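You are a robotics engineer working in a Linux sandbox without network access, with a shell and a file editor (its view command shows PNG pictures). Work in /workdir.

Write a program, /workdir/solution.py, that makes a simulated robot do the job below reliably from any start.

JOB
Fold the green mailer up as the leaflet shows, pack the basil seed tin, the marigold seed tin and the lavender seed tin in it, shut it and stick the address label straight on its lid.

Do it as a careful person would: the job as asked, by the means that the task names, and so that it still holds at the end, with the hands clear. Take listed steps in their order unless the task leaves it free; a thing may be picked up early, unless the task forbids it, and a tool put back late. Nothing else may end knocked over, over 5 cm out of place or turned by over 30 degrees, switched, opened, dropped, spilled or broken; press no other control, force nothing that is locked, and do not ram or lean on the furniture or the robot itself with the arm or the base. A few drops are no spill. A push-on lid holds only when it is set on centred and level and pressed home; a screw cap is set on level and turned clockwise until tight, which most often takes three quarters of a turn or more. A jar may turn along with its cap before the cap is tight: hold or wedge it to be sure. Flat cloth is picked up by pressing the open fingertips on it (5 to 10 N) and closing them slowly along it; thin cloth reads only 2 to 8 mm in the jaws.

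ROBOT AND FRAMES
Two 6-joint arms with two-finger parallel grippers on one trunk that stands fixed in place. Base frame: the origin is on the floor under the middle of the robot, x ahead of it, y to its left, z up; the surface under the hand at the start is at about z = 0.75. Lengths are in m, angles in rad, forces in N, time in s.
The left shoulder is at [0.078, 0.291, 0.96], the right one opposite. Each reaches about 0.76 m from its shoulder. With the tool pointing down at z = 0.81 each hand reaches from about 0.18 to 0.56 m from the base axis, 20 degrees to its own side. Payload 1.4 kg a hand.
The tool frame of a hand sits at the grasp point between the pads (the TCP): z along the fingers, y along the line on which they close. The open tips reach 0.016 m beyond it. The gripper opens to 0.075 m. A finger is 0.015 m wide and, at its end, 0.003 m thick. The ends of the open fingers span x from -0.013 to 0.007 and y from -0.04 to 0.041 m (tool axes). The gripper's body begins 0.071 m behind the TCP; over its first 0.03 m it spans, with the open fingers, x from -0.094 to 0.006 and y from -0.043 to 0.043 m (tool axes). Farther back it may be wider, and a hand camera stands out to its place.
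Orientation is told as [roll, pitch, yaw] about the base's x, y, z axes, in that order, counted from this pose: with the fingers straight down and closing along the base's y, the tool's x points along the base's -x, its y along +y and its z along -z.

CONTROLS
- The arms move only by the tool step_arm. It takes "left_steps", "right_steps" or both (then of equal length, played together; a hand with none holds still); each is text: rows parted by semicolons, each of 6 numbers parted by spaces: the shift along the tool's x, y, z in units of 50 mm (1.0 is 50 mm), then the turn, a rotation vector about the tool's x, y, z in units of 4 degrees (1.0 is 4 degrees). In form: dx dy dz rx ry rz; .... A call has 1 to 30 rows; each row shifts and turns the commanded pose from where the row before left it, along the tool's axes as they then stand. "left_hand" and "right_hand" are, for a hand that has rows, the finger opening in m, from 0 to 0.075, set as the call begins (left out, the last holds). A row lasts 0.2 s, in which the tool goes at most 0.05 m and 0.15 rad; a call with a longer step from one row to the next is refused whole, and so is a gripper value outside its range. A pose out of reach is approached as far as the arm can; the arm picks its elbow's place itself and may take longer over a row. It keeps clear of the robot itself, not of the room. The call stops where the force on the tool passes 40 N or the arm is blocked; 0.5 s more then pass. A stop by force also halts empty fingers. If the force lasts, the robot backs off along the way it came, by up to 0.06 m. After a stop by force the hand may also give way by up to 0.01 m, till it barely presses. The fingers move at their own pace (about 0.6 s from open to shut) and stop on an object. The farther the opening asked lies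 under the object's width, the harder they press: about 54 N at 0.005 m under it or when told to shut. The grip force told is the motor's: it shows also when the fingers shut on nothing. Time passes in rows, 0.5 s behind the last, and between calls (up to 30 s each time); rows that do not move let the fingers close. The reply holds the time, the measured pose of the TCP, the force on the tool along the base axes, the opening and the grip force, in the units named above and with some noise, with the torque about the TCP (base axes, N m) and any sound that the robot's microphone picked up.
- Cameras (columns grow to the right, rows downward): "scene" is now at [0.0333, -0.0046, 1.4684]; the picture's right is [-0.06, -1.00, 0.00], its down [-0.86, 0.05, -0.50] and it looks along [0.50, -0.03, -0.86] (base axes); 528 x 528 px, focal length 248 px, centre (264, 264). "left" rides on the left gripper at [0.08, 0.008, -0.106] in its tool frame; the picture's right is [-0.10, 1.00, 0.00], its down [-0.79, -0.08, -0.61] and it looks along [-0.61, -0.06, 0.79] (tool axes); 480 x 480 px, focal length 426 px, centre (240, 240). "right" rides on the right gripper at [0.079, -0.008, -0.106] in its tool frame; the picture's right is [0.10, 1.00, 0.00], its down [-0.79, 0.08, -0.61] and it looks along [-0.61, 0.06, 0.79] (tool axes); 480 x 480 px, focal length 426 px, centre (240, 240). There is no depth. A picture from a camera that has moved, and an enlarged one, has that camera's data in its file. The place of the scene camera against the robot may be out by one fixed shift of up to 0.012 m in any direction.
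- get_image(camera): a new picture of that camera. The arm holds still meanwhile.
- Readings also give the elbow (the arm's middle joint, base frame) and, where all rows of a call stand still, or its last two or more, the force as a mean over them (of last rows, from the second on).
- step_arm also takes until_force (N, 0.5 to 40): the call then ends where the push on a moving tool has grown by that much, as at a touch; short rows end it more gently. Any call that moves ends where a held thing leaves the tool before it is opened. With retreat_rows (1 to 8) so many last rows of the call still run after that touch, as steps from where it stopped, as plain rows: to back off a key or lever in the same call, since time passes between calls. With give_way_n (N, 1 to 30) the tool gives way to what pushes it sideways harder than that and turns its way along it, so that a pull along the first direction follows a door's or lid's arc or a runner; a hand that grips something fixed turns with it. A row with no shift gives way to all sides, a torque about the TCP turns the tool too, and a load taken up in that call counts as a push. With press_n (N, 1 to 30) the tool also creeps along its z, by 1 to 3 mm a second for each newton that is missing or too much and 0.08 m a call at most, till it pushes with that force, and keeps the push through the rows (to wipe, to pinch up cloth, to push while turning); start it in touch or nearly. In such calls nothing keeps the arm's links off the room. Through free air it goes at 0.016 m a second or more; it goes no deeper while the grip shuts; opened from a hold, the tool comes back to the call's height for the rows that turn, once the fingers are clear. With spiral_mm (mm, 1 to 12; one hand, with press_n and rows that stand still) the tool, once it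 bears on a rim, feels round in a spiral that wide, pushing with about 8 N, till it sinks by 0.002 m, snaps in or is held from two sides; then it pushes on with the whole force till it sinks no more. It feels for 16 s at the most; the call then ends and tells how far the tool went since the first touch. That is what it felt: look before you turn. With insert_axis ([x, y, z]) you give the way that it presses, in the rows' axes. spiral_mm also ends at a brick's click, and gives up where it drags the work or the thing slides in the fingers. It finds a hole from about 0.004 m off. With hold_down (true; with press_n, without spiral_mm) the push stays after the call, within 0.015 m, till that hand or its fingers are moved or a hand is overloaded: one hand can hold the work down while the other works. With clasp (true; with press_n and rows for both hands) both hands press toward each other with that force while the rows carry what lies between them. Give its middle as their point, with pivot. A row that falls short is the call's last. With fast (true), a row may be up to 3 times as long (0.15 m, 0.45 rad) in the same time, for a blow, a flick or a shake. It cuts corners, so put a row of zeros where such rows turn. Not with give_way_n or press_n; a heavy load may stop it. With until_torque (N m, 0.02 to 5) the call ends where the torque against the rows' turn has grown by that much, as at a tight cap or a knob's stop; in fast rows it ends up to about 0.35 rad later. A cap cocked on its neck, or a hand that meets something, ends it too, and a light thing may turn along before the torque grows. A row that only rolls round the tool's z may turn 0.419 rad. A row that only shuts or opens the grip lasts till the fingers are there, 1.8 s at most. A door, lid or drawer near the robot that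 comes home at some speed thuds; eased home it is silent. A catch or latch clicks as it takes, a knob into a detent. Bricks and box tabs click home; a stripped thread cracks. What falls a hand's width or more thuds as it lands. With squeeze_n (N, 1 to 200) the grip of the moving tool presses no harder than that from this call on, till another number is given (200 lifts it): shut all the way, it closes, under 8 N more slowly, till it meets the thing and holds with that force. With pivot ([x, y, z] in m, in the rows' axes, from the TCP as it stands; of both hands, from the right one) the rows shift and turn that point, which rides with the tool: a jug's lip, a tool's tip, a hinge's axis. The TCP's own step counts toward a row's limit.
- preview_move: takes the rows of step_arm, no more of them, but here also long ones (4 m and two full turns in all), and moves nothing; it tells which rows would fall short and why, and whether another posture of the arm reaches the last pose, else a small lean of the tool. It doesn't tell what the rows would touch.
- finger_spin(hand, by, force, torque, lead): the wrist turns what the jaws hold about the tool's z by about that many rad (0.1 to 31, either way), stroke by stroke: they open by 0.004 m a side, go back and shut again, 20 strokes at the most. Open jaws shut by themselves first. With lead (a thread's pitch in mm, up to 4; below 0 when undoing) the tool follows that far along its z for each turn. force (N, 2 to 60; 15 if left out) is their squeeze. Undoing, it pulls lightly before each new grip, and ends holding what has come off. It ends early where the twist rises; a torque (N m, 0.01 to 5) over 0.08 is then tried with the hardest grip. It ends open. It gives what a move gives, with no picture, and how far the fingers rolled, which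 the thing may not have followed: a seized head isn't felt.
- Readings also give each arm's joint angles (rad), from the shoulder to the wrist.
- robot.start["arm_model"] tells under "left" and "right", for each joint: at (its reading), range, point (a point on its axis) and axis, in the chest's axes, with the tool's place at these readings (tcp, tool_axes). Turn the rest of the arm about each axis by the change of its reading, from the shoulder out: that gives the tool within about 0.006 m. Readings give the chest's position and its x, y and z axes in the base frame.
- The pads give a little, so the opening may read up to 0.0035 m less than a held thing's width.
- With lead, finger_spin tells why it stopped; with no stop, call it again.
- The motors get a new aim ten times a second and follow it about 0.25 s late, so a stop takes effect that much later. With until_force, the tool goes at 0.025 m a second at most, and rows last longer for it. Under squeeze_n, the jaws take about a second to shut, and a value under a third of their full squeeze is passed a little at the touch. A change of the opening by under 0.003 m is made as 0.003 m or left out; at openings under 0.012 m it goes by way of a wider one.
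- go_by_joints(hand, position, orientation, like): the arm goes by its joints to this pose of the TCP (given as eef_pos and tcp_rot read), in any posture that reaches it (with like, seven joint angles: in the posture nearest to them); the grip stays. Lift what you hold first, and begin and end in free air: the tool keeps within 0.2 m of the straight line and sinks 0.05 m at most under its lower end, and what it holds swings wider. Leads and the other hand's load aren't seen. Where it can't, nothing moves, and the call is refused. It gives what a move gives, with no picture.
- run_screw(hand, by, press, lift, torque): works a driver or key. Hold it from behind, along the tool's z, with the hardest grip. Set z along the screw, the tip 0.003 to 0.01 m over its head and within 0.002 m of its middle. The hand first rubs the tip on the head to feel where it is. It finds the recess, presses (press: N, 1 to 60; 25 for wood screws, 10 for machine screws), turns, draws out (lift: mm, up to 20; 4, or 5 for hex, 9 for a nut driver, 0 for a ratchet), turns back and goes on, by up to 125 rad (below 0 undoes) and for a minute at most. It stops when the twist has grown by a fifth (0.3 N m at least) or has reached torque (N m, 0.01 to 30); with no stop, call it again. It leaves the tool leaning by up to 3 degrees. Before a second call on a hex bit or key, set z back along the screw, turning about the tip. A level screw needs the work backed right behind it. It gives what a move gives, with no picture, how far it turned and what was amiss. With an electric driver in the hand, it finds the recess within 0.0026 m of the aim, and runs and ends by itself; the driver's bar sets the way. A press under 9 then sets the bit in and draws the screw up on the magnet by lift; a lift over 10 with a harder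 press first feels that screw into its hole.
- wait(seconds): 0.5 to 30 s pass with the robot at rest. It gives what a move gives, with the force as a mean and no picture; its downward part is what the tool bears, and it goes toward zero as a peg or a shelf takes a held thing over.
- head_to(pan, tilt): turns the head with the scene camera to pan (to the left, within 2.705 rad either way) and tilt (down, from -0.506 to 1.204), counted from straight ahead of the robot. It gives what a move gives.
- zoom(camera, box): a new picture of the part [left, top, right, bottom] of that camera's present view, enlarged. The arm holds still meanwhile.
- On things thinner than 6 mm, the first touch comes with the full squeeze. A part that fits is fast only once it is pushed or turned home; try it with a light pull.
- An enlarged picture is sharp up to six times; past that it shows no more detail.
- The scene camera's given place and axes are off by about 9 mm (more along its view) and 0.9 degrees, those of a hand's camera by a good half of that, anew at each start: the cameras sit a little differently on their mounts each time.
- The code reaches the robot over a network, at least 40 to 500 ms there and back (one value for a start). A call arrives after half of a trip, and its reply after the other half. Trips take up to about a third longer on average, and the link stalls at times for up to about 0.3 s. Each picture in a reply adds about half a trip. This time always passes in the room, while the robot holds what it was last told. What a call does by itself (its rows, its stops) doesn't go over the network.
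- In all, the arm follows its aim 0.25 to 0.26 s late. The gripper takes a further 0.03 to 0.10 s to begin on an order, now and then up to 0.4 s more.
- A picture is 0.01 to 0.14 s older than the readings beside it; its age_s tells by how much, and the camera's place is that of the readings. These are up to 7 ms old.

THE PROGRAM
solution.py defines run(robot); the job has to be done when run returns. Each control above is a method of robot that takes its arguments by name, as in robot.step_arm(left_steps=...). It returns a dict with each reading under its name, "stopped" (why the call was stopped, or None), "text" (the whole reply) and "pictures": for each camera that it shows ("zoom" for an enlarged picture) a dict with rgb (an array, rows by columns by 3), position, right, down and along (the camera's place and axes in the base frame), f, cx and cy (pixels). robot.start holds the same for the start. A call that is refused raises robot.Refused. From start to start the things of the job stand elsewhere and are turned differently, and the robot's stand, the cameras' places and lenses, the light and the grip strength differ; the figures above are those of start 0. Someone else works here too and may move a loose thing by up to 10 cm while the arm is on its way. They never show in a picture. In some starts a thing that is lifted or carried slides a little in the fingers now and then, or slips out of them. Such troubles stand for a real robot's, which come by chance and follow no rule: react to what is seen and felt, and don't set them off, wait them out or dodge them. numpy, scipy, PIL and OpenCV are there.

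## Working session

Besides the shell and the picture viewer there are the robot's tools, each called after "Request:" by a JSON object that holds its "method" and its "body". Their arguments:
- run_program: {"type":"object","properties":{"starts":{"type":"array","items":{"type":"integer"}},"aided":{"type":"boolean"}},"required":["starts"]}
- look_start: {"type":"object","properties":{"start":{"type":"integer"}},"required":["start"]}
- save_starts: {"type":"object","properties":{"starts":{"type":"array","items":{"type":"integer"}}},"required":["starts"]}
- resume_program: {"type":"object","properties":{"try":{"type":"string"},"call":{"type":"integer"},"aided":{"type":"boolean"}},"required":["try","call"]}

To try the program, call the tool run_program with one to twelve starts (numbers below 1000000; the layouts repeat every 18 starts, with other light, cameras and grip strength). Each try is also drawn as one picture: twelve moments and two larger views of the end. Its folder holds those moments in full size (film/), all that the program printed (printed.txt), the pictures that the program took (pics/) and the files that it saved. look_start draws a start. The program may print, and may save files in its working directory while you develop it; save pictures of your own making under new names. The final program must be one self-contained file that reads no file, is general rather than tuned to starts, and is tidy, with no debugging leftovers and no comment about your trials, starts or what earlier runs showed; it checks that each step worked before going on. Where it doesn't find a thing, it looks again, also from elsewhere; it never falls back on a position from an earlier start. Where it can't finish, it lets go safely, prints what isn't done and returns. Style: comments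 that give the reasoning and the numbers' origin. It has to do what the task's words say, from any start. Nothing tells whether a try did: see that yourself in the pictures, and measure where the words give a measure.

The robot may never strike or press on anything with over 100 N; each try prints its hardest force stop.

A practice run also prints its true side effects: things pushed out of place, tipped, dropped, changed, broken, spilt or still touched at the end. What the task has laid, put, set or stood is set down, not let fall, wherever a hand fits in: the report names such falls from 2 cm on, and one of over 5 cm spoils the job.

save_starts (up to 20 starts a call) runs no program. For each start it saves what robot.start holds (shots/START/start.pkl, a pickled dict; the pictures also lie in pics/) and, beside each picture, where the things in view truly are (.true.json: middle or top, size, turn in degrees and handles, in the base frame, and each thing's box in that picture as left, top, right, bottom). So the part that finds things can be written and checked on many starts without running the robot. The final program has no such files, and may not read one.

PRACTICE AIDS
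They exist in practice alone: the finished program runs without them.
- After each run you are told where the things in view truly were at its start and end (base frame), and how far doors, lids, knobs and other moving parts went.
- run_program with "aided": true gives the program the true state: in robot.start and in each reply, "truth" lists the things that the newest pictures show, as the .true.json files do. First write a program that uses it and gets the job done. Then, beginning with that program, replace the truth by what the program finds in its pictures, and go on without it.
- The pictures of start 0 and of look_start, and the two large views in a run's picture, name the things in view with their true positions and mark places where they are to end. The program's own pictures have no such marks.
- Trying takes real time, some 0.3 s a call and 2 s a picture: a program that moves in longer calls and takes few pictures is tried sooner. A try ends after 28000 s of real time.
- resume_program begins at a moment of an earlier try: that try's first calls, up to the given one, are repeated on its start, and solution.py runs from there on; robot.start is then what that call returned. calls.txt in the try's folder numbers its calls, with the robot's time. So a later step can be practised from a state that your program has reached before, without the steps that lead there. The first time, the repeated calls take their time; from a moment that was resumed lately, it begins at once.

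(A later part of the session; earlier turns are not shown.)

```bash
cd /workdir; cat src/a_geo.py
```

```text
"""Fold the green mailer, pack three seed tins, shut it and label it.

Lengths are in mm, angles in degrees (joints in rad), forces in N. A pose is a 4 x 4 matrix.
The box frame has its origin on the table under the middle of the mailer's floor, x to the right
along the front wall, y toward the lid and z up. "side" is +1 for right and -1 for left.
"""
import re

import cv2
import numpy as np
from scipy.ndimage import map_coordinates
from scipy.optimize import least_squares
from scipy.spatial.distance import cdist
from scipy.spatial.transform import Rotation

X, Y, Z = np.eye(3)
RIGHT, LEFT = 1, -1
NAME = {RIGHT: "right", LEFT: "left"}
TABLE_Z = 750.0  # given with the task


class Trouble(Exception):
    """A step could not be done as planned; the caller looks again and decides."""


# ---------------------------------------------------------------- geometry

def sin(deg):
    return np.sin(np.radians(deg))


def cos(deg):
    return np.cos(np.radians(deg))


def unit(v):
    return np.asarray(v, float) / np.linalg.norm(v)


def cross(a, b):
    return np.array([a[1] * b[2] - a[2] * b[1], a[2] * b[0] - a[0] * b[2], a[0] * b[1] - a[1] * b[0]])


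def exp_rot(v):
    """Rotation matrix of a rotation vector in rad."""
    t = np.linalg.norm(v)
    if t < 1e-12:
        return np.eye(3)
    k = np.array([[0, -v[2], v[1]], [v[2], 0, -v[0]], [-v[1], v[0], 0]]) / t
    return np.eye(3) + np.sin(t) * k + (1 - np.cos(t)) * k @ k


def log_rot(r):
    return Rotation.from_matrix(r).as_rotvec()


def pose(r=np.eye(3), p=(0, 0, 0)):
    t = np.eye(4)
    t[:3, :3], t[:3, 3] = r, p
    return t


def shift(x, y, z):
    return pose(p=(x, y, z))


def turn(axis, deg, about=(0, 0, 0)):
    r = exp_rot(np.asarray(axis, float) * np.radians(deg))
    return pose(r, about - r @ about)


def inverse(t):
    return pose(t[:3, :3].T, -t[:3, :3].T @ t[:3, 3])


def apply(t, points):
    """Moves points by a pose, or by each of a stack of poses."""
    return np.asarray(points, float) @ np.swapaxes(t[..., :3, :3], -1, -2) + (t[:3, 3] if t.ndim == 2 else t[:, None, :3, 3])


def blend(a, b, f):
    w = log_rot(b[:3, :3] @ a[:3, :3].T)
    return pose(exp_rot(w * f) @ a[:3, :3], a[:3, 3] + f * (b[:3, 3] - a[:3, 3]))


def gap(a, b):
    """Distance (mm) and angle (degrees) between two poses."""
    return np.linalg.norm(a[:3, 3] - b[:3, 3]), np.degrees(np.linalg.norm(log_rot(a[:3, :3] @ b[:3, :3].T)))


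def hand_pose(tip, back, camera):
    """Pose of the fingertips: back points from them to the wrist, camera roughly to the camera's side."""
    z = -unit(back)
    x = unit(camera - (np.dot(camera, z)) * z)
    return pose(np.c_[x, cross(z, x), z], tip)


def box_frame(x, y, yaw):
    """Box frame in the base frame; yaw 0 has the lid pointing straight away from the robot."""
    x, y, yaw = np.broadcast_arrays(x, y, yaw)
    o = 0.0 * x
    rows = [[sin(yaw), cos(yaw), o, x], [-cos(yaw), sin(yaw), o, y], [o, o, o + 1, o + TABLE_Z], [o, o, o, o + 1]]
    return np.moveaxis(np.array(rows), (0, 1), (-2, -1))


def place_of(frame):
    return np.array([frame[0, 3], frame[1, 3], np.degrees(np.arctan2(frame[1, 1], frame[0, 1]))])


# ---------------------------------------------------------------- the mailer
# Measured on enlarged pictures of the flat blank. The card is 2 thick and bends about its middle.

FLOOR_X, FLOOR_Y = 85.75, 53.5  # creases of the side walls, and of the front and back walls
WALL = 49.7                     # height of the walls
EAR_X, TOP_X, INNER_X = 83.3, 135.7, 140.5
LID_Y, WING_X, TUCK_Y = 103.4, 77.3, 207.0
MID = 1.0


def both_halves(half):
    return half + [(-x, y) for x, y in reversed(half)]


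def mailer_panels():
    """name: (parent, point on the crease, axis of folding up, outline in the flat blank)."""
    ear = [(EAR_X, 55.2), (128.5, 55.3), (132.3, 59.2), (132.3, 86.2), (107.8, 100.2), (EAR_X, 102.0)]
    tuck = [(73.3, TUCK_Y), (73.3, 233), (71, 242), (64, 250), (53, 253.3)]
    wing = [(WING_X, 104.5), (88.5, 109.5), (99.5, 119.5), (109.5, 134), (119.1, 149.8), (119.1, 189.4), (WING_X, 204.7)]
    panels = {
        "floor": (None, None, None, both_halves([(FLOOR_X, -FLOOR_Y), (FLOOR_X, FLOOR_Y)])),
        "front": ("floor", (0, -FLOOR_Y), -X, both_halves([(EAR_X, -103.0), (EAR_X, -FLOOR_Y)])),
        "back": ("floor", (0, FLOOR_Y), X, both_halves([(EAR_X, FLOOR_Y), (EAR_X, LID_Y)])),
        "lid": ("back", (0, LID_Y), X, both_halves([(WING_X, LID_Y), (WING_X, TUCK_Y)])),
        "tuck": ("lid", (0, TUCK_Y), X, both_halves(tuck))}
    for side in (RIGHT, LEFT):
        def strip(x0, x1, y0, y1):
            return [(x0, -y0), (x1, -y1), (x1, y1), (x0, y0)]
        parts = {"front ear": ("front", EAR_X, [(x, -y) for x, y in reversed(ear)]),
                 "back ear": ("back", EAR_X, ear),
                 "outer": ("floor", FLOOR_X, strip(FLOOR_X, TOP_X, 53.8, 53.8)),
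                 "top": (("outer", side), TOP_X, strip(TOP_X, INNER_X, 51.8, 51.5)),
                 "inner": (("top", side), INNER_X, strip(INNER_X, 188.5, 51.5, 48.3)),
                 "wing": ("lid", WING_X, wing)}
        for name, (parent, crease, outline) in parts.items():
            outline = [(side * x, y) for x, y in outline][::side]
            panels[name, side] = (parent, (side * crease, 0), -side * Y, outline)
    return {name: (parent, at and np.array([*at, MID]), axis, np.array([(x, y, MID) for x, y in outline]))
            for name, (parent, at, axis, outline) in panels.items()}


PANELS = mailer_panels()


def panel_poses(angles):
    """For each panel, the pose that takes its points from the flat blank to the box frame."""
    poses = {"floor": np.eye(4)}
    for name, (parent, at, axis, _) in PANELS.items():
        if parent:
            poses[name] = poses[parent] @ turn(axis, angles.get(name, 0), at)
    return poses


# ---------------------------------------------------------------- the arms

TIP = shift(0, 0, 16)  # the fingertips end 16 beyond the TCP
DOWN = np.diag([-1.0, 1, -1])
JOINTS = [0, 1, 3, 4, 5, 6]  # the third of the seven readings is a dummy
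# From readings of small free moves and of pressing on the table: a joint stays put until its aim
# leads by SLACK (rad), and gives way by 1 / STIFFNESS (rad per N mm).
SLACK = np.array([.005, .020, .010, .009, .011, .011])
STIFFNESS = np.array([70, 70, 70, 10, 10.5, 10]) * 1000.0
LEVER = np.array([450, 450, 400, 250, 200, 100])  # about how far a rad of each joint moves the hand


def tcp_pose(reply, name):
    return pose(Rotation.from_euler("xyz", reply[name + "_tcp_rot"]).as_matrix() @ DOWN, np.array(reply[name + "_eef_pos"]) * 1000)


def camera_pose(data):
    axes = Rotation.from_matrix(np.c_[data["right"], data["down"], data["along"]]).as_matrix()
    return pose(axes, np.array(data["position"]) * 1000)


class Arm:
    """Kinematics of one arm, with the errors of its readings as far as they have been measured."""

    def __init__(self, start, side):
        self.side, self.name = side, NAME[side]
        model, chest = start["arm_model"][self.name], np.array(start["chest position"])
        self.at, self.range = np.array(model["at"])[JOINTS], np.array(model["range"])[JOINTS]
        self.points = (np.array(model["point"])[JOINTS] + chest) * 1000
        self.axes = np.array([unit(a) for a in np.array(model["axis"])[JOINTS]])
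        axes = Rotation.from_matrix(np.array(model["tool_axes"]).T).as_matrix()
        self.tool = pose(axes, (np.array(model["tcp"]) + chest) * 1000)
        self.offset = np.zeros(6)                      # true minus read joint angles
        self.sag = np.array([0, 0, 0, .015, 0, 0])     # rad per N m of gravity's torque
        self.lens = inverse(tcp_pose(start, self.name)) @ camera_pose(start["pictures"][self.name])
        self.mount = np.eye(4)                         # true against given place of the hand's camera
        # Link lengths for the closed-form solution, with the upper arm upright and the rest level.
        tcp, p, _ = self.chain([0, 0, np.pi / 2, 0, np.pi / 2, 0])
        self.foot, self.shoulder = p[0, :2], np.array([p[1, 0] - p[0, 0], p[1, 2]])
        self.upper, self.fore = np.linalg.norm(p[2] - p[1]), np.linalg.norm(p[3] - p[2])
        self.crook = np.arctan2(p[3, 2] - p[2, 2], p[3, 0] - p[2, 0])
        self.knuckle = p[4, 0] - p[3, 0]
        self.wrist = apply(inverse(tcp @ TIP), [p[4, 0], p[5, 1], p[5, 2]])

    def chain(self, q):
        """TCP pose, and a point and the direction of each joint's axis."""
        r, p, points, axes = np.eye(3), np.zeros(3), [], []
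        for point, axis, angle in zip(self.points, self.axes, q - self.at):
            points.append(r @ point + p)
            axes.append(r @ axis)
            step = exp_rot(axis * angle)
            p, r = p + r @ (point - step @ point), r @ step
        return pose(r, p) @ self.tool, np.array(points), np.array(axes)

    def jacobian(self, q):
        tcp, points, axes = self.chain(q)
        tip = tcp @ TIP
        return np.vstack([np.cross(axes, tip[:3, 3] - points).T, axes.T]), tip

    def gravity(self, q):
        """Rough torque of the arm's weight about each joint (N m); it only has to scale the sag."""
        tcp, p, axes = self.chain(q)
        at = np.array([p[1], (p[1] + p[2]) / 2, (p[2] + p[3]) / 2, (p[3] + p[4]) / 2, p[5], p[5] + 40 * tcp[:3, 2]])
        mass = np.array([0, 1.4, 1.0, .45, .4, .7])
        return np.array([cross(mass[j:] @ (at[j:] - p[j]), -.00981 * Z) @ axes[j] for j in range(6)])

    def true_joints(self, q):
        return q + self.offset + self.sag * self.gravity(q)

    def tip(self, q):
        """Where the fingertips truly are at the joint readings q."""
        return self.chain(self.true_joints(q))[0] @ TIP

    def camera(self, q):
        return self.chain(self.true_joints(q))[0] @ self.lens @ self.mount

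    def closed_form(self, tip):
        """Joint angles, elbow up, and the room (rad) left to limits, full stretch and singular poses.
        Takes one pose or a stack of them."""
        def dot(a, b):
            return (a * b).sum(-1)

        x, z = tip[..., :3, 0], tip[..., :3, 2]
        wrist = tip[..., :3, :3] @ self.wrist + tip[..., :3, 3]
        out = (wrist - [*self.foot, 0]) * [1, 1, 0]
        radius = np.sqrt(dot(out, out))
        u = out / radius[..., None]
        n = u[..., [1, 0, 2]] * [-1, 1, 0]
        pitch = np.arctan2(-z[..., 2], dot(z, u))
        a5 = u * np.sin(pitch)[..., None] + Z * np.cos(pitch)[..., None]
        r = radius - self.shoulder[0] - self.knuckle * np.cos(pitch)
        h = wrist[..., 2] - self.shoulder[1] + self.knuckle * np.sin(pitch)
        c = (r * r + h * h - self.upper ** 2 - self.fore ** 2) / (2 * self.upper * self.fore)
        bend = np.arccos(np.clip(c, -1, 1))
        q2 = np.arctan2(r, h) - np.arctan2(self.fore * np.sin(bend), self.upper + self.fore * np.cos(bend))
        q3, q5 = bend + self.crook, np.arccos(np.clip(self.side * dot(z, n), -1, 1))
        # The left arm is the mirror image of the right one.
        q = np.stack([self.side * np.arctan2(u[..., 1], u[..., 0]), q2, q3, pitch + np.pi / 2 - q2 - q3, q5,
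                      self.side * np.arctan2(dot(x, np.cross(a5, z)), -dot(x, a5))], -1)
        return q, np.min([(q - self.range[:, 0]).min(-1), (self.range[:, 1] - q).min(-1), np.where(c < 1, bend - .25, .75 - c),
                          np.minimum(q5, np.pi - q5) - .25, (radius - 90) / 150], 0)

    def regular(self, q):
        """Whether rows can lead through q: elbow and wrist bent, the wrist in front of the shoulder."""
        out = self.shoulder[0] + self.upper * np.sin(q[1]) + self.fore * np.sin(q[1] + q[2] - self.crook)
        return q[2] - self.crook > .2 and .2 < q[4] < np.pi - .2 and out + self.knuckle * np.sin(q[1] + q[2] + q[3]) > 70

    def refine(self, tip, q):
        for _ in range(6):
            j, now = self.jacobian(q)
            error = np.r_[tip[:3, 3] - now[:3, 3], log_rot(tip[:3, :3] @ now[:3, :3].T)]
            if np.abs(error[:3]).max() < .01 and np.abs(error[3:]).max() < 1e-4:
                break
            q = q + np.linalg.lstsq(j, error, rcond=1e-6)[0]
        return q

    def solve(self, tip):
        """Joint readings at which the fingertips are truly at this pose."""
        q, room = self.closed_form(tip)
        if room > -.1:
            q = self.refine(tip, q)
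            q = q - self.offset - self.sag * self.gravity(q)
            if min((q - self.range[:, 0]).min(), (self.range[:, 1] - q).min()) > .025:
                return q
        raise Trouble(f"the {self.name} hand can't reach {np.round(tip[:3, 3])}")

    def room(self, tips):
        return self.closed_form(np.array(tips))[1].min()
```

```bash
cd /workdir; cat src/b_motion.py
```

```text
# ---------------------------------------------------------------- keeping clear

def block(centre, size):
    """An obstacle: centre is a pose or a point."""
    centre = np.asarray(centre, float)
    return inverse(centre if centre.ndim == 2 else shift(*centre)), np.array(size) / 2


def mailer_blocks(frame, angles):
    poses = panel_poses(angles)
    return [block(frame @ poses[name] @ shift(*(p.min(0) + p.max(0)) / 2), np.ptp(p, axis=0) + 2 * Z)
            for name, (_, _, _, p) in PANELS.items()]


# Balls (x, y, z, radius) that fill a finger and the hand, from the fingertips; after the given sizes and
# the hand cameras' pictures. A finger is a wedge: straight on the camera's side, sloping on the other.
FINGER = np.array([(0, 1, -4, 5), (-3, 2, -15, 8), (-11, 3, -28, 13), (-6, 6, -45, 12), (-32, 6, -48, 12),
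                   (-8, 11, -66, 15), (-42, 11, -67, 15), (-78, 12, -74, 16)], float)
PALM = np.array([(x, y, -92, 22) for x in (-14, -45, -76) for y in (-26, 0, 26)] +
                [(-44, 0, -128, 31), (-44, 0, -155, 31), (20, 0, -136, 14), (50, 0, -136, 14), (86, 0, -135, 27)], float)


def hand_balls(width):
    finger = FINGER + (0, width / 2, 0, 0)
    return np.vstack([finger, finger * (1, -1, 1, 1), PALM])


def placed(balls, at):
    return np.c_[apply(at, balls[:, :3]), balls[:, 3]]


def arm_balls(arm, q, width):
    """Balls that fill the hand, the wrist and forearm, and the upper arm with the shoulder."""
    tcp, p, axes = arm.chain(arm.true_joints(q))
    wrist = p[4] + axes[4] * ((p[5] - p[4]) @ axes[4])
    fore = [wrist + np.outer([-20, 18, 55], axes[4]), p[3] + np.outer([-20, 20], axes[3]), np.linspace(p[2], p[3], 7)]
    upper = [np.linspace(p[1], p[2], 5)[:-1], p[0] - np.outer([0, 45], Z)]
    return placed(hand_balls(width), tcp @ TIP), np.c_[np.vstack(fore), [44, 46, 50, 44, 44] + [38] * 7], np.c_[np.vstack(upper), np.full(6, 50)]


def apart(a, b):
    return (cdist(a[:, :3], b[:, :3]) - a[:, 3:] - b[:, 3]).min()


class Obstacles:
    def __init__(self, blocks, balls=np.array([[0, 0, 0, 0.0]])):
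        self.frames, self.halves = np.array([b[0] for b in blocks]), np.array([b[1] for b in blocks])
        self.balls = balls

    def distance(self, centres, radii=0):
        """From the blocks to a set of balls, or to each of a stack of sets."""
        least = np.inf
        for frame, half in zip(self.frames, self.halves):
            beyond = np.abs(apply(frame, centres)) - half
            outside = np.sqrt((np.maximum(beyond, 0) ** 2).sum(-1))
            least = np.minimum(least, (outside + np.minimum(beyond.max(-1), 0) - radii).min(-1))
        return least

    def clearance(self, arm, q, width):
        hand, fore, upper = arm_balls(arm, q, width)
        moving = np.vstack([hand, fore])
        return min(self.distance(moving[:, :3], moving[:, 3]), apart(self.balls, moving),
                   apart(upper, np.vstack([hand, self.balls])), apart(hand[-3:], fore[3:]) + 12)


def find_route(arm, start, goal, width, obstacles):
    """Joint-space corners from start to goal that keep clear; grows a tree from either end."""
    def clearance(q):
        return obstacles.clearance(arm, q, width)

    ends = [(q, clearance(q)) for q in (start, goal)]

    def free(a, b):
        for q in np.linspace(a, b, 2 + int(np.abs(b - a) @ LEVER / 14))[1:]:
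            # 22 mm on the way, less only next to an end that is itself closer to something
            need = min([22] + [c - 2 + .05 * np.abs(q - end) @ LEVER for end, c in ends])
            if clearance(q) < need or not arm.regular(q):
                return False
        return True

    if free(start, goal):
        return [goal]
    random, trees = np.random.default_rng(0), ([[start]], [[goal]])
    for attempt in range(400):
        via = start + (goal - start) * random.choice([0, .5, 1]) + random.normal(size=6) * min(.15 + attempt / 150, .6)
        via = np.clip(via, arm.range[:, 0] + .1, arm.range[:, 1] - .1)
        if not arm.regular(via) or clearance(via) < 22:
            continue
        ways = [min(tree, key=lambda way: np.abs(way[-1] - via) @ LEVER) for tree in trees]
        joined = [free(way[-1], via) for way in ways]
        if all(joined):
            corners, route = ways[0] + [via] + ways[1][::-1], [start]
            while len(corners) > 1:
                far = next(i for i in range(len(corners) - 1, 0, -1) if i == 1 or free(corners[0], corners[i]))
                corners = corners[far:]
                route.append(corners[0])
            return route[1:]
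        for tree, way, ok in zip(trees, ways, joined):
            if ok:
                tree.append(way + [via])
    raise Trouble(f"no clear way for the {arm.name} hand")


# ---------------------------------------------------------------- choosing a place on the table

def card_points(angles):
    poses = panel_poses(angles)
    points = np.vstack([apply(poses[name], np.vstack([p, (p + np.roll(p, 1, 0)) / 2])) for name, (_, _, _, p) in PANELS.items()])
    return points[np.unique(np.round(points / 25), axis=0, return_index=True)[1]]


def grid(*axes):
    return np.stack(np.meshgrid(*axes), -1).reshape(-1, len(axes))


class Placer:
    """Rates places (x, y, yaw) of the mailer for a step. The step lists its needs: for each telling
    moment {side: (pose in the box frame, opening)}. A rating of 1 is ample room, 0 is none."""

    def __init__(self, arms, things, edge):
        self.arms, self.things, self.edge = arms, Obstacles(things), edge

    def on_table(self, frames, card):
        supported = apply(frames, [(x, y, 0) for x in (-35, 35) for y in (-20, 50)])[..., 0].min(-1) - self.edge
        return np.minimum(1 + supported / 15, self.things.distance(apply(frames, card)) / 20)

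    def bounds(self, places, needs, card):
        """Ratings without the forearms; quick, for many places at once."""
        frames, rating = box_frame(*places.T), np.full(len(places), 1.5)
        poses = [(side, *need[side]) for need in needs for side in need]
        for side, tip, _ in poses:
            left = rating > -.3
            rating[left] = np.minimum(rating[left], self.arms[side].closed_form(frames[left] @ tip)[1] / .3)
        left = rating > -.3
        rating[left] = np.minimum(rating[left], self.on_table(frames[left], card))
        for _, tip, _ in poses:
            if tip[2, 3] < (55 if abs(tip[0, 3]) > 65 else 8):  # fingers that may press down need the table under them
                rating = np.minimum(rating, ((frames @ tip)[:, 0, 3] - self.edge - 10) / 25)
        for side, tip, width in poses:
            left, balls = rating > -.3, hand_balls(width)
            rating[left] = np.minimum(rating[left], self.things.distance(apply(frames[left] @ tip, balls[:, :3]), balls[:, 3]) / 25)
        return rating

    def forearms(self, place, needs):
        rating = 1.5
        for need in needs:
            arms = []
            for side, (tip, width) in need.items():
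                arm = self.arms[side]
                hand, fore, upper = arm_balls(arm, arm.closed_form(box_frame(*place) @ tip)[0] - arm.offset, width)
                room = min(self.things.distance(fore[:, :3], fore[:, 3]), apart(upper, hand), (fore[:, 2] - fore[:, 3]).min() - TABLE_Z)
                tray = Obstacles([block(box_frame(*place) @ shift(0, 0, 25), (174, 108, 52))])
                rating = min(rating, room / 25, apart(hand[-3:], fore[3:]) / 15, tray.distance(fore[:, :3], fore[:, 3]) / 15)
                arms.append((hand, fore))
            if len(arms) == 2:
                rating = min(rating, apart(arms[0][1], np.vstack(arms[1])) / 20, apart(arms[0][0], arms[1][1]) / 20)
        return rating

    def rate(self, place, needs, card):
        return min(self.bounds(np.array([place]), needs, card)[0], self.forearms(place, needs))

    def best(self, near, needs, card):
        """The best place and its rating; of equally good ones, the nearest."""
        best, top, rated = near, -np.inf, -1
        coarse = grid(np.arange(self.edge + 20, 520, 14), np.arange(-300, 170, 16), np.arange(-96, 61, 6))
        for fine in (False, True):
            places = best + grid(*np.outer([4, 5, 2], np.arange(-3, 4))) if fine else coarse
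            cost = np.hypot(*(places - near)[:, :2].T) / 1500 + np.abs(places - near)[:, 2] / 400
            bounds = self.bounds(places, needs, card)
            for k in np.argsort(cost - bounds)[:150]:
                if bounds[k] - cost[k] <= top:
                    break
                rating = min(bounds[k], self.forearms(places[k], needs))
                if rating - cost[k] > top:
                    best, top, rated = places[k], rating - cost[k], rating
        return best, rated

    def way(self, start, goal, grips, card):
        """Places that lead round the other things toward goal, as far as one of the grips reaches, and that grip."""
        vias = (start + goal) / 2 + grid(*np.outer([25, 25, (goal - start)[2] / 10], np.arange(-4, 5)))
        f = np.linspace(0, 1, 13)[:, None, None]
        ways = np.swapaxes((1 - f) ** 2 * start + 2 * f * (1 - f) * (2 * vias - (start + goal) / 2) + f ** 2 * goal, 0, 1)
        lack = 1 - np.minimum(self.on_table(box_frame(*ways.reshape(-1, 3).T), card), 1).reshape(len(ways), -1)
        length = np.linalg.norm(np.diff(ways, axis=1) * [1, 1, 2], axis=2).sum(1)
        way = ways[np.argmin((lack ** 2).sum(1) + length / 300)]

        def reach(grip):
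            ratings = self.bounds(way, [grip], card[:1])
            for k in range(0, 13, 3):
                ratings[k] = min(ratings[k], self.forearms(way[k], [grip])) if ratings[:k + 1].min() > 0 else 0
            ratings = np.minimum.accumulate(ratings)
            count = (ratings > .2).sum()
            return count, ratings[count - 1]

        (count, _), grip = max(((reach(grip), grip) for grip in grips), key=lambda option: option[0])
        if count < 2:
            raise Trouble("the mailer can't be moved from where it lies")
        return way[:count], grip


# ---------------------------------------------------------------- moving

def between(a, b, step, twist):
    """Poses after a up to b, at most step mm and twist degrees apart."""
    distance, angle = gap(a, b)
    n = max(1, int(np.ceil(max(distance / step, angle / twist))))
    return [blend(a, b, k / n) for k in range(1, n + 1)]


class Hand:
    """One arm's readings and orders. Its soft, sticky joints are aimed beyond where they are to go:
    by the slack, by what the wanted push bends them, and by a trim learnt from the readings."""

    def __init__(self, start, side):
        self.arm, self.side, self.name, self.adrift = Arm(start, side), side, NAME[side], False
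        self.read(start)
        self.start_anew()

    def read(self, reply):
        self.tcp = tcp_pose(reply, self.name)
        # The pose is given with more digits than the joints.
        self.q = self.arm.refine(self.tcp @ TIP, np.array(reply[self.name + "_joint angles"])[JOINTS])
        self.width = reply[self.name + "_gripper_width"] * 1000
        self.force = np.array(reply[self.name + "_ft_force"])
        self.adrift |= f"{self.name} hand out of reach" in reply.get("text", "")

    def start_anew(self):
        """After a stop, the robot counts rows from where the hand is."""
        self.aim, self.goal, self.target = self.tcp, self.q, self.q
        self.lead, self.trim, self.push = np.zeros(6), np.zeros(6), np.zeros(3)

    @property
    def tip(self):
        return self.arm.tip(self.q)

    @property
    def wanted(self):
        return self.arm.tip(self.goal)

    @property
    def lag(self):
        return self.wanted[:3, 3] - self.tip[:3, 3]

    def aims(self, goals, push, trim):
        """TCP aims for a run of joint goals; push and trim fade to their new values over five rows."""
        aims = []
        for k, goal in enumerate(goals, 1):
            f = min(1, k / min(5, len(goals)))
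            force = self.push + f * (push - self.push)
            target = goal + self.trim + f * (trim - self.trim) + force @ self.arm.jacobian(goal)[0][:3] / STIFFNESS
            self.lead = np.clip(self.lead + 8 * (target - self.target), -SLACK, SLACK)
            self.target = target
            aims.append(self.arm.chain(target + self.lead)[0])
        self.goal, self.push, self.trim = goals[-1], push, trim
        return aims

    def row(self, aim):
        step, self.aim = inverse(self.aim) @ aim, aim
        return " ".join(f"{v:.5f}" for v in np.r_[step[:3, 3] / 50, np.degrees(log_rot(step[:3, :3])) / 4])

    def corrected_trim(self, limit, free=None):
        """The trim that takes up what the hand lacks (but not along free), pushing with limit N at most."""
        j, _ = self.arm.jacobian(self.q)
        error = j @ (self.goal - self.q)
        if free is not None:
            error[:3] -= free * (error[:3] @ free)
        trim = self.trim + .8 * np.linalg.solve(j, error)
        force = np.linalg.solve(j.T, STIFFNESS * trim)[:3]
        return trim * min(1, limit / (np.linalg.norm(force) + 1e-9))


class Body:
    """Moves of one or both hands. Poses are those of the fingertips, in the base frame."""

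    def __init__(self, robot):
        self.robot, self.clicks = robot, 0
        self.hands = {side: Hand(robot.start, side) for side in (RIGHT, LEFT)}

    def call(self, control, **arguments):
        reply = getattr(self.robot, control)(**arguments)
        for hand in self.hands.values():
            hand.read(reply)
        self.clicks += "".join(re.findall("heard:.*", reply["text"])).count("click")
        return reply

    def play(self, goals, widths={}, pushes={}, trims={}, **options):
        """Plays lists of joint goals, a row each. Pushes stay until changed, trims end unless given."""
        count = max(map(len, goals.values()))
        aims = {side: self.hands[side].aims(run + run[-1:] * (count - len(run)), np.array(pushes.get(side, self.hands[side].push), float),
                                            trims.get(side, np.zeros(6))) for side, run in goals.items()}
        options.update({NAME[side] + "_hand": width / 1000 for side, width in widths.items()})
        while count:
            rows, numbers = {side: [] for side in aims}, []
            for k in range(count):
                # A call has up to 30 rows, each up to 50 mm and 8.6 degrees long.
                legs = {side: (self.hands[side].aim, run[k]) for side, run in aims.items()}
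                parts = max(len(between(*leg, 48, 8.3)) for leg in legs.values())
                if len(numbers) + parts > 30:
                    break
                numbers += [k] * parts
                for side, leg in legs.items():
                    rows[side] += [self.hands[side].row(blend(*leg, (i + 1) / parts)) for i in range(parts)]
            stop = self.call("step_arm", **options, **{NAME[side] + "_steps": ";".join(run) for side, run in rows.items()})["stopped"]
            done = numbers[-1] + 1
            if stop and "left the tool" in stop:
                # Card that gives way in the jaws ends the call as well. Both hands then lose their aims.
                row = re.search(r"row (\d+)", stop)
                done = numbers[min(int(row[1]), len(numbers)) - 1] if row else 0
                for side, hand in self.hands.items():
                    aims.setdefault(side, [hand.aim] * count)
                    hand.aim = hand.tcp
            elif stop:
                for hand in self.hands.values():
                    hand.start_anew()
                raise Trouble(f"a move was stopped: {stop}")
            aims, count = {side: run[done:] for side, run in aims.items()}, count - done

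    def joint_goals(self, paths, step):
        """Straight legs through each hand's poses; both hands take each leg in the same time."""
        paths = {side: [self.hands[side].wanted] + (p if isinstance(p, list) else [p]) for side, p in paths.items()}
        goals = {side: [] for side in paths}
        for k in range(max(map(len, paths.values())) - 1):
            legs = {side: (p + p[-1:] * (k + 1))[k:k + 2] for side, p in paths.items()}
            n = max(len(between(*leg, step, min(step * .4, 7))) for leg in legs.values())
            for side, leg in legs.items():
                goals[side] += [self.hands[side].arm.solve(blend(*leg, (i + 1) / n)) for i in range(n)]
        return goals

    def move(self, paths, step=12, widths={}, pushes={}, keep=False):
        """step is the way per row of 0.2 s; keep retains the trims."""
        goals = {side: run + run[-1:] for side, run in self.joint_goals(paths, step).items()}
        self.play(goals, widths, pushes, {side: self.hands[side].trim * keep for side in paths})

    def follow(self, paths, limit, step=8, rows=2, free=None, widths={}, pushes={}):
        """Moves against a resistance: a few rows at a time, each time making up for the lag."""
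        goals = self.joint_goals(paths, step)
        for first in range(0, max(map(len, goals.values())), rows):
            self.play({side: run[first:first + rows] for side, run in goals.items()}, {} if first else widths, pushes,
                      {side: self.hands[side].corrected_trim(limit, free) for side in paths})

    def settle(self, side, limit=4, within=1.2, rounds=3, free=None):
        hand = self.hands[side]
        for _ in range(rounds):
            lag = hand.lag if free is None else hand.lag - free * (hand.lag @ free)
            if np.linalg.norm(lag) < within:
                break
            self.play({side: [hand.goal] * 2}, trims={side: hand.corrected_trim(limit, free)})

    def press(self, side, force, rows=5):
        hand = self.hands[side]
        self.play({side: [hand.goal] * rows}, pushes={side: force}, trims={side: hand.trim})

    def grip(self, side, width, squeeze=200):
        hand = self.hands[side]
        self.play({side: [hand.goal] * (6 if squeeze < 200 else 3)}, {side: width}, trims={side: hand.trim}, squeeze_n=squeeze)

    def obstacles(self, side, blocks):
        other = self.hands[-side]
        return Obstacles(blocks, np.vstack(arm_balls(other.arm, other.q, other.width)))

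    def travel(self, side, goal, blocks, width=None):
        """Through free air to a pose or to joint angles, round the blocks and the other arm."""
        hand = self.hands[side]
        goal = hand.arm.solve(goal) if np.ndim(goal) == 2 else np.array(goal, float)
        route = find_route(hand.arm, hand.goal, goal, max(hand.width, width or 0), self.obstacles(side, blocks))
        goals = []
        for a, b in zip([hand.goal] + route, route):
            fine = np.linspace(a, b, 40)
            tcps = [hand.arm.chain(q)[0] for q in fine]
            # Rows of 35 mm or 7 degrees, and no joint faster than 0.12 rad a row.
            rows = np.cumsum([0] + [max(*(gap(s, t) / np.array([35, 7])), np.abs(fine[1] - a).max() / .12, 1e-6)
                                    for s, t in zip(tcps, tcps[1:])])
            goals += [a + (b - a) * f for f in np.interp(np.linspace(0, rows[-1], int(rows[-1]) + 2), rows, np.linspace(0, 1, 40))]
        self.play({side: goals + [goal]}, {} if width is None else {side: width}, {side: np.zeros(3)})
        if hand.adrift or np.abs(hand.q - goal).max() > .08:
            # The robot has cut a row short and counts on from elsewhere; an absolute order sets that right.
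            tcp = hand.arm.chain(goal)[0]
            self.call("go_by_joints", hand=hand.name, position=list(tcp[:3, 3] / 1000), like=list(np.insert(goal, 2, 0)),
                      orientation=list(Rotation.from_matrix(tcp[:3, :3] @ DOWN).as_euler("xyz")))
            hand.aim, hand.lead, hand.adrift = tcp, np.zeros(6), False
            if np.abs(hand.q - goal).max() > .08:
                raise Trouble(f"the {hand.name} hand did not get where it was sent")
```

```bash
cd /workdir; cat src/c_sight.py; cat src/c_things.py
```

```text
# ---------------------------------------------------------------- seeing the mailer

def nudge(x):
    """A small pose from three shifts (mm) and three turns (mrad)."""
    return pose(exp_rot(np.asarray(x[3:]) / 1000), x[:3])


def nudge_of(t):
    return np.r_[t[:3, 3], log_rot(t[:3, :3]) * 1000]


def blobs(mask):
    """The connected parts of a mask, the largest first."""
    count, labels, stats, _ = cv2.connectedComponentsWithStats(mask.astype(np.uint8))
    return [labels == k for k in 1 + np.argsort(-stats[1:, cv2.CC_STAT_AREA])[:12]]


def disc(radius):
    return cv2.getStructuringElement(cv2.MORPH_ELLIPSE, (2 * int(round(radius)) + 1,) * 2)


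def tidy(mask, bridge, speck):
    """Closes gaps and then drops specks, each up to the given radius in pixels."""
    return cv2.morphologyEx(cv2.morphologyEx(mask.astype(np.uint8), cv2.MORPH_CLOSE, disc(bridge)), cv2.MORPH_OPEN, disc(speck)) > 0


def sample(image, pixels):
    return map_coordinates(image, [pixels[..., 1], pixels[..., 0]], order=1, mode="nearest")


class Picture:
    """place is the camera's pose in the base frame, with z along its view."""

    def __init__(self, data, place):
        self.place, self.f, self.centre = place, data["f"], np.array([data["cx"], data["cy"]]) - .5
        self.rgb = cv2.GaussianBlur(np.asarray(data["rgb"], np.float32), (0, 0), .7)
        red, self.level, blue = np.moveaxis(self.rgb, -1, 0)
        self.excess = self.level - (red + blue) / 2
        # The card reads about 0.35 on this scale in light and in shade, table and robot 0 or less.
        self.green = (self.level - np.maximum(red, blue)) / (self.level + 15) > .1

    def project(self, points, place=None):
        seen = apply(inverse(self.place if place is None else place), points)
        return self.centre + self.f * seen[..., :2] / np.maximum(seen[..., 2:], 1)

    def cast(self, pixels, z):
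        """The points at height z that are seen at these pixels."""
        pixels = np.asarray(pixels, float)
        rays = np.concatenate([(pixels - self.centre) / self.f, np.ones_like(pixels[..., :1])], -1) @ self.place[:3, :3].T
        return self.place[:3, 3] + rays * (z - self.place[2, 3]) / rays[..., 2:]

    def scale(self, point):
        """Pixels per mm at a point."""
        return self.f / apply(inverse(self.place), point)[2]

    def shows(self, pixels):
        return ((pixels > 3) & (pixels < len(self.rgb) - 4)).all(-1)

    def top_view(self, xs, ys, z):
        """Colours on a level grid; rows go with xs and columns with ys."""
        pixels = self.project(np.stack(np.broadcast_arrays(xs[:, None], ys, z), -1)).astype(np.float32)
        return cv2.remap(self.rgb, pixels, None, cv2.INTER_LINEAR)

    def mailer(self):
        """The largest green patch; the card's tan cut edges are bridged."""
        found = blobs(tidy(self.green, 2, 1))
        if not found:
            raise Trouble("the mailer is not in view")
        return found[0]

    def silhouette(self, frame, angles):
        poses, mask = panel_poses(angles), np.zeros(self.green.shape, np.uint8)
        for name, (_, _, _, outline) in PANELS.items():
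            cv2.fillConvexPoly(mask, np.int32(self.project(apply(frame @ poses[name], outline)) * 8), 1, shift=3)
        return mask > 0


def blank_map():
    """The number of the panel at each mm of the flat blank, whose origin is at (300, 300)."""
    ys, xs = np.mgrid[-300:300, -300:300]
    numbers = np.full(xs.shape, -1)
    for number, (_, _, _, outline) in enumerate(PANELS.values()):
        inside = [(b[0] - a[0]) * (ys - a[1]) >= (b[1] - a[1]) * (xs - a[0]) for a, b in zip(outline, np.roll(outline, -1, 0))]
        numbers[np.all(inside, 0)] = number
    return numbers


BLANK = blank_map()


def panel_at(points):
    index = np.clip(np.rint(np.nan_to_num(points[..., :2])) + 300, 0, 599).astype(int)
    return BLANK[index[..., 1], index[..., 0]]


def edge_samples():
    """Points 6 apart round each panel: the panel's number, the point, the edge's direction, and whether it is cut."""
    rows = []
    for number, (_, _, _, outline) in enumerate(PANELS.values()):
        for a, b in zip(outline, np.roll(outline, -1, 0)):
            count = int(np.linalg.norm(b - a) / 6)
            rows += [(number, a + (b - a) * (k + .5) / count, unit(b - a)) for k in range(count)]
    numbers, points, directions = map(np.array, zip(*rows))
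    beyond, names = panel_at(points + 1.2 * np.cross(directions, Z)), list(PANELS)
    hinged = [b >= 0 and (PANELS[names[a]][0] == names[b] or PANELS[names[b]][0] == names[a]) for a, b in zip(numbers, beyond)]
    return numbers, points, directions, ~np.array(hinged)


EDGE_PANEL, EDGE_POINT, EDGE_DIRECTION, EDGE_CUT = edge_samples()


def stacked_poses(angles):
    return np.array(list(panel_poses(angles).values()))


def carried(poses, points):
    """Each point moved by its own pose."""
    return np.einsum("nij,nj->ni", poses[:, :3, :3], points) + poses[:, :3, 3]


class Edges:
    """The edges of the mailer that a camera should see, and what its picture has near them.
    camera is that camera's pose in the box frame."""

    def __init__(self, picture, camera, angles, radius):
        poses, eye = stacked_poses(angles), camera[:3, 3]
        undo = np.linalg.inv(poses)
        eyes = apply(undo, eye[None])

        def first_card(points):
            """How far along the ray to each point (1 is at the point) it first meets the card."""
            rays = apply(undo, points) - eyes
            way = (MID - eyes[..., 2]) / np.where(np.abs(rays[..., 2]) < 1e-9, 1e-9, rays[..., 2])
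            return np.where(panel_at(eyes + way[..., None] * rays) == np.arange(len(poses))[:, None], way, np.inf).min(0)

        # The green ends at the rim of the face that is turned to the camera.
        facing = np.sign(eyes[:, 0, 2] - MID)[EDGE_PANEL]
        flat = EDGE_POINT + np.outer(facing, Z)
        points = carried(poses[EDGE_PANEL], flat)
        rays = points - eye
        depth = np.linalg.norm(rays, axis=1)
        outward = np.cross(rays, carried(poses[EDGE_PANEL], flat + EDGE_DIRECTION) - points) * facing[:, None]
        outward /= np.linalg.norm(outward, axis=1)[:, None]
        pixels = picture.project(points, camera)
        outer = np.isinf(first_card(points + 2 * outward)) & np.isinf(first_card(points + 4.5 * outward))
        keep = (first_card(points) > 1 - 3 / depth) & picture.shows(pixels) & (outer | EDGE_CUT)
        normals = picture.project(points + outward, camera) - pixels
        self.panel, self.flat, self.outer, self.pixels = EDGE_PANEL[keep], flat[keep], outer[keep], pixels[keep]
        self.normals = normals[keep] / np.linalg.norm(normals[keep], axis=1)[:, None]

        # Across an outer edge the green ends. Across an inner one, it is broken by the tan cut or changes its shade.
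        offsets = np.arange(-radius - 1.5, radius + 1.6, .5)
        lines = self.pixels[:, None] + offsets[:, None] * self.normals[:, None]
        excess, level = sample(picture.excess, lines), sample(picture.level, lines)
        ending = (excess[:, :-4] - excess[:, 4:]) / (excess.max(1, keepdims=True).clip(0) + 6)
        shading = np.abs(level[:, :-4] - level[:, 4:]) / (level.max(1, keepdims=True) + 10)
        response = np.where(self.outer[:, None], ending, np.maximum(ending, 1.5 * shading)) * (excess[:, :-4] > .05 * level[:, :-4] + 1)
        offsets = offsets[2:-2]
        best = 1 + (response * np.exp(-.8 * (offsets / radius) ** 2))[:, 1:-1].argmax(1)
        before, self.strength, after = (response[np.arange(len(best)), best + k] for k in (-1, 0, 1))
        self.offsets = offsets[best] + .5 * np.clip(.5 * (before - after) / np.minimum(before - 2 * self.strength + after, -1e-6), -1, 1)
        self.picture, self.found = picture, self.strength > np.where(self.outer, .25, .15)

    def misses(self, camera, angles, which):
        """How far (pixels) the edges of a mailer in this state lie from those that were found."""
        pixels = self.picture.project(carried(stacked_poses(angles)[self.panel[which]], self.flat[which]), camera)
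        return ((pixels - self.pixels[which]) * self.normals[which]).sum(1) - self.offsets[which]


def fit_camera(picture, frame, reach):
    """The camera's pose in the box frame from the outline of the flat blank, which is sought within reach
    pixels, and the covariance of that pose (as a nudge in the box frame). None if the outline does not fit."""
    camera = inverse(frame) @ picture.place
    for radius in [r for r in (45, 45, 30, 20, 12, 8, 5, 3, 3) if r <= reach]:
        edges = Edges(picture, camera, {}, radius)
        which = edges.outer & edges.found
        if which.sum() < 25:
            return None
        fit = least_squares(lambda x: np.r_[edges.misses(nudge(x) @ camera, {}, which), x * (.1 if radius > 10 else .01)],
                            np.zeros(6), loss="cauchy", f_scale=max(.4, radius / 5))
        camera = nudge(fit.x) @ camera
    if (np.abs(fit.fun[:-6]) < 1).sum() < max(25, .7 * which.sum()):
        return None
    # Neighbouring points err alike, so each counts as a whole pixel off.
    return camera, np.linalg.inv(fit.jac.T @ fit.jac)


def find_mailer(picture, angles, yaws):
    """A rough frame for the mailer from its green patch alone."""
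    patch = picture.mailer()

    def middle(mask):
        return picture.cast(np.argwhere(mask).mean(0)[::-1], TABLE_Z)[:2]

    target, options = middle(patch), []
    for yaw in yaws:
        at = target
        for _ in range(2):
            at = at + target - middle(picture.silhouette(box_frame(*at, yaw), angles))
        options.append(((picture.silhouette(box_frame(*at, yaw), angles) ^ patch).sum(), *at, yaw))
    return box_frame(*min(options)[1:])


def refine_mailer(picture, frame, angles, free, radii):
    """Frame and the free angles fitted to the edges found within ever smaller radii (pixels)."""
    start = np.r_[place_of(frame), [angles[name] for name in free]]

    def state(x):
        return inverse(box_frame(*x[:3])) @ picture.place, {**angles, **dict(zip(free, x[3:]))}

    x = start
    for radius in radii:
        edges = Edges(picture, *state(x), radius)
        weights = np.where(edges.outer, 1, .6)[edges.found]
        x = least_squares(lambda x: np.r_[edges.misses(*state(x), edges.found) * weights, (x - start) * .03], x,
                          loss="cauchy", f_scale=max(.6, radius / 5), max_nfev=6).x
    return box_frame(*x[:3]), state(x)[1]


# ---------------------------------------------------------------- seeing the other things
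# Sizes and heights were measured on enlarged pictures.

TRAY_SIDE, TRAY_FLOOR, TRAY_RIM = 170, 24, 31
TIN_RADIUS, TIN_HEIGHT, TIN_RING = 21, 17, 17.7  # a white ring is printed round the name on each lid
TIN_HUES = {"basil": 125, "marigold": 29, "lavender": 282, "tomato": 3}
FEEDER_TOP = 75


def rectangles(mask, xs, ys):
    """Middle, short and long side, direction of the long side and filled share of each patch of a top view."""
    step = xs[1] - xs[0]
    for contour in cv2.findContours(mask.astype(np.uint8), cv2.RETR_EXTERNAL, cv2.CHAIN_APPROX_NONE)[0]:
        if len(contour) * step > 100:
            corners = cv2.boxPoints(cv2.minAreaRect(contour))[:, ::-1] * step + (xs[0], ys[0])
            short, long = sorted(np.diff(corners[:3], axis=0), key=np.linalg.norm)
            sides = np.linalg.norm([short, long], axis=1)
            yield corners.mean(0), sides, unit([*long, 0]) * np.sign(long[0] or 1), cv2.contourArea(contour) * step ** 2 / sides.prod()


def axes_round(point, half, step):
    return [np.arange(middle - half, middle + half, step) for middle in point[:2]]


def first_step(xs, light):
    """The first of the xs, which are 1 apart, at which the light changes abruptly."""
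    steps = np.abs(np.log(light[6:] + 5) - np.log(light[:-6] + 5))
    first = np.argmax(steps > min(.2, .6 * steps.max()))
    return xs[3 + first + np.argmax(steps[first:first + 8])]


def find_table_edge(picture, frame):
    """The first straight line across the picture on the way from the mailer to the robot."""
    xs = np.arange(frame[0, 3] - 20, 100, -1.0)
    return first_step(xs, np.median(picture.top_view(xs, np.arange(-450, 350, 4.0), TABLE_Z).mean(-1), axis=1))


def find_leaflet(picture, frame):
    """The x at which the wide, pale leaflet stands; only clutter lies beyond."""
    xs = np.arange(frame[0, 3] + 100, 1000, 1.0)
    return first_step(xs, np.percentile(picture.top_view(xs, np.arange(-600, 400, 4.0), TABLE_Z).min(-1), 75, axis=1))


def find_tray(picture):
    """The pose of the one square of its size that is coloured like wood."""
    xs, ys = np.arange(150, 800, 2.0), np.arange(-650, 650, 2.0)
    red, green, blue = np.moveaxis(picture.top_view(xs, ys, TABLE_Z + TRAY_RIM), -1, 0)
    wood = tidy((red - blue > .33 * red + 8) & (green < red), 3, 1)
    options = [(np.abs(sides - TRAY_SIDE).max(), *middle, *ahead) for middle, sides, ahead, _ in rectangles(wood, xs, ys)]
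    if not options or min(options)[0] > 35:
        raise Trouble("the tray is not in view")
    _, x, y, *ahead = min(options)
    return pose(np.c_[ahead, cross(Z, ahead), Z], (x, y, TABLE_Z))


def find_tins(picture, near, half, floor):
    """{name: foot} of the tins that stand within half of a point, on something floor above the table."""
    step, top = .5, TABLE_Z + floor + TIN_HEIGHT
    xs, ys = axes_round(near, half + TIN_RADIUS, step)
    view = picture.top_view(xs, ys, top)
    pale = np.log(view.min(-1) + 20)
    lines = np.clip(cv2.GaussianBlur(pale, (0, 0), .5 / step) - cv2.GaussianBlur(pale, (0, 0), 1.6 / step), -.04, .04) / .04
    radius = np.hypot(*np.mgrid[-50:51, -50:51]) * step
    ring, beside = np.abs(radius - TIN_RING) < .6, np.abs(np.abs(radius - TIN_RING) - 1.8) < .6
    match = cv2.filter2D(lines, -1, ring / ring.sum() / 2 - beside / beside.sum() / 2)
    found = {}
    for _ in range(4):
        row, column = np.unravel_index(match.argmax(), match.shape)
        if match[row, column] < .3:
            break
        away = np.hypot(xs[:, None] - xs[row], ys - ys[column])
        colour = np.median(view[away < TIN_RING - 2], axis=0)
        hue = cv2.cvtColor(colour[None, None] / 255, cv2.COLOR_RGB2HSV)[0, 0, 0]
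        name = min(TIN_HUES, key=lambda name: abs((TIN_HUES[name] - hue + 180) % 360 - 180))
        found.setdefault(name, np.array([xs[row], ys[column], TABLE_Z + floor]))
        if globals().get('VERBOSE'): print('      ring %.2f hue %.0f' % (match[row, column], hue), name)  #D
        match[away < 1.7 * TIN_RADIUS] = 0
    return found


def find_label(picture, near, half, z):
    """The pose of the label if it lies level at about this height, with x along it and away from the
    robot, and how much larger than life it looks."""
    step = max(.5, half / 300)
    xs, ys = axes_round(near, half, step)
    pale = picture.top_view(xs, ys, z).min(-1)
    options = []
    for share in (.5, .7):
        white = pale > share * np.percentile(pale, 99.7) + (1 - share) * np.median(pale)
        for middle, sides, ahead, filled in rectangles(tidy(white, 3 / step, 2 / step), xs, ys):
            ratios = sides / (2 * LABEL_HALF[:2])
            if np.abs(ratios - 1).max() < .15 and filled > .8:
                options.append((share + np.ptp(ratios) - filled, *middle, ratios.mean(), *ahead))
    if not options:
        raise Trouble("the label is not in view")
    _, x, y, ratio, *ahead = min(options)
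    return pose(np.c_[ahead, cross(Z, ahead), Z], (x, y, z)), ratio


# ---------------------------------------------------------------- calibration

class Calibration:
    """Fits the errors of the arms' readings and of the three cameras' places to views of the flat blank."""
    # The spread to be expected, after the task's figures: for each arm the joints' zeros (mrad), their sag
    # (mrad per N m) and the camera's mount (mm, mrad); and the scene camera's place (mm, mrad).
    ARM = np.array([20, 25, 25, 50, 40, 40, .1, 1, 3, 5, 8, .1, 3.5, 3.5, 3.5, 7, 7, 7])
    SCENE = np.array([10, 10, 14, 16, 16, 16])
    SAG = np.array([0, 0, -1, 15, 0, 0])

    def __init__(self, arms, scene):
        self.arms, self.given, self.scene = arms, scene, scene
        self.views, self.places, self.errors = [], np.zeros((0, 3)), np.zeros(42)

    def new_place(self, frame):
        """The blank may have been moved, so the following views get a place of their own."""
        self.places = np.vstack([self.places, place_of(frame)])

    @property
    def frame(self):
        return box_frame(*self.places[-1])

    def add(self, side, q, camera, covariance):
        """side is 0 for the scene camera. An arm strays from its model by about 1 mm and 3 mrad."""
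        stray = np.diag([1, 1, 1, 9, 9, 9]) * (1 if side else .05)
        self.views.append((side, q, camera, np.linalg.cholesky(np.linalg.inv(covariance + stray)).T, len(self.places) - 1))
        self.solve()

    def use(self, x):
        self.errors, self.places = x[:42], x[42:].reshape(-1, 3)
        self.scene = self.given @ nudge(x[36:42] * self.SCENE)
        for arm, errors in zip(self.arms.values(), x[:36].reshape(2, -1) * self.ARM):
            arm.offset, arm.sag, arm.mount = errors[:6] / 1000, (self.SAG + errors[6:12]) / 1000, nudge(errors[12:])

    def solve(self):
        def misfit(x):
            self.use(x)
            rows = [self.errors, (x[42:] - start[42:]) / 100]
            for side, q, camera, weight, number in self.views:
                place = self.arms[side].camera(q) if side else self.scene
                row = weight @ nudge_of(inverse(box_frame(*self.places[number])) @ place @ inverse(camera))
                rows.append(row / (1 + row @ row / 40) ** .25)  # a view that fits badly counts less
            return np.concatenate(rows)

        start = np.r_[self.errors, self.places.ravel()]
        self.use(least_squares(misfit, start, max_nfev=4).x)


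def survey_views(arm, frame, obstacles, count):
    """Joint angles for views of the blank's outline, as unlike as can be; the first sees the most of it."""
    random, options = np.random.default_rng(1), []
    outline = apply(frame, EDGE_POINT[EDGE_CUT])
    for _ in range(4000):
        back = lean(*random.uniform(-48, 48, 2))
        tip = hand_pose(apply(frame, random.uniform((-170, -110, 60), (170, 200, 230))), back, random.normal(size=3))
        q, room = arm.closed_form(tip)
        seen = apply(inverse(tip @ inverse(TIP) @ arm.lens), outline)
        across, down = seen[:, :2].T / seen[:, 2].clip(1)
        # The fingers fill the lower part of the picture.
        points = ((np.abs(across) < .5) & (down > -.5) & (down < -.05 + .5 * np.abs(across))).sum()
        if room > .25 and points > 60 and obstacles.clearance(arm, q, 75) > 40:
            options.append((points, *q))
    if len(options) < count:
        raise Trouble(f"the {arm.name} hand has no view of the mailer")
    options = np.array(sorted(options, reverse=True))[:, 1:]
    chosen = [0]
    while len(chosen) < count:
        chosen.append(cdist(options * (2, 2, 2, 1.5, 1.5, .6), options[chosen] * (2, 2, 2, 1.5, 1.5, .6)).min(1).argmax())
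    tour, rest = chosen[:1], chosen[1:]
    while rest:
        tour.append(rest.pop(np.abs(options[rest] - options[tour[-1]]).max(1).argmin()))
    return options[tour]
```

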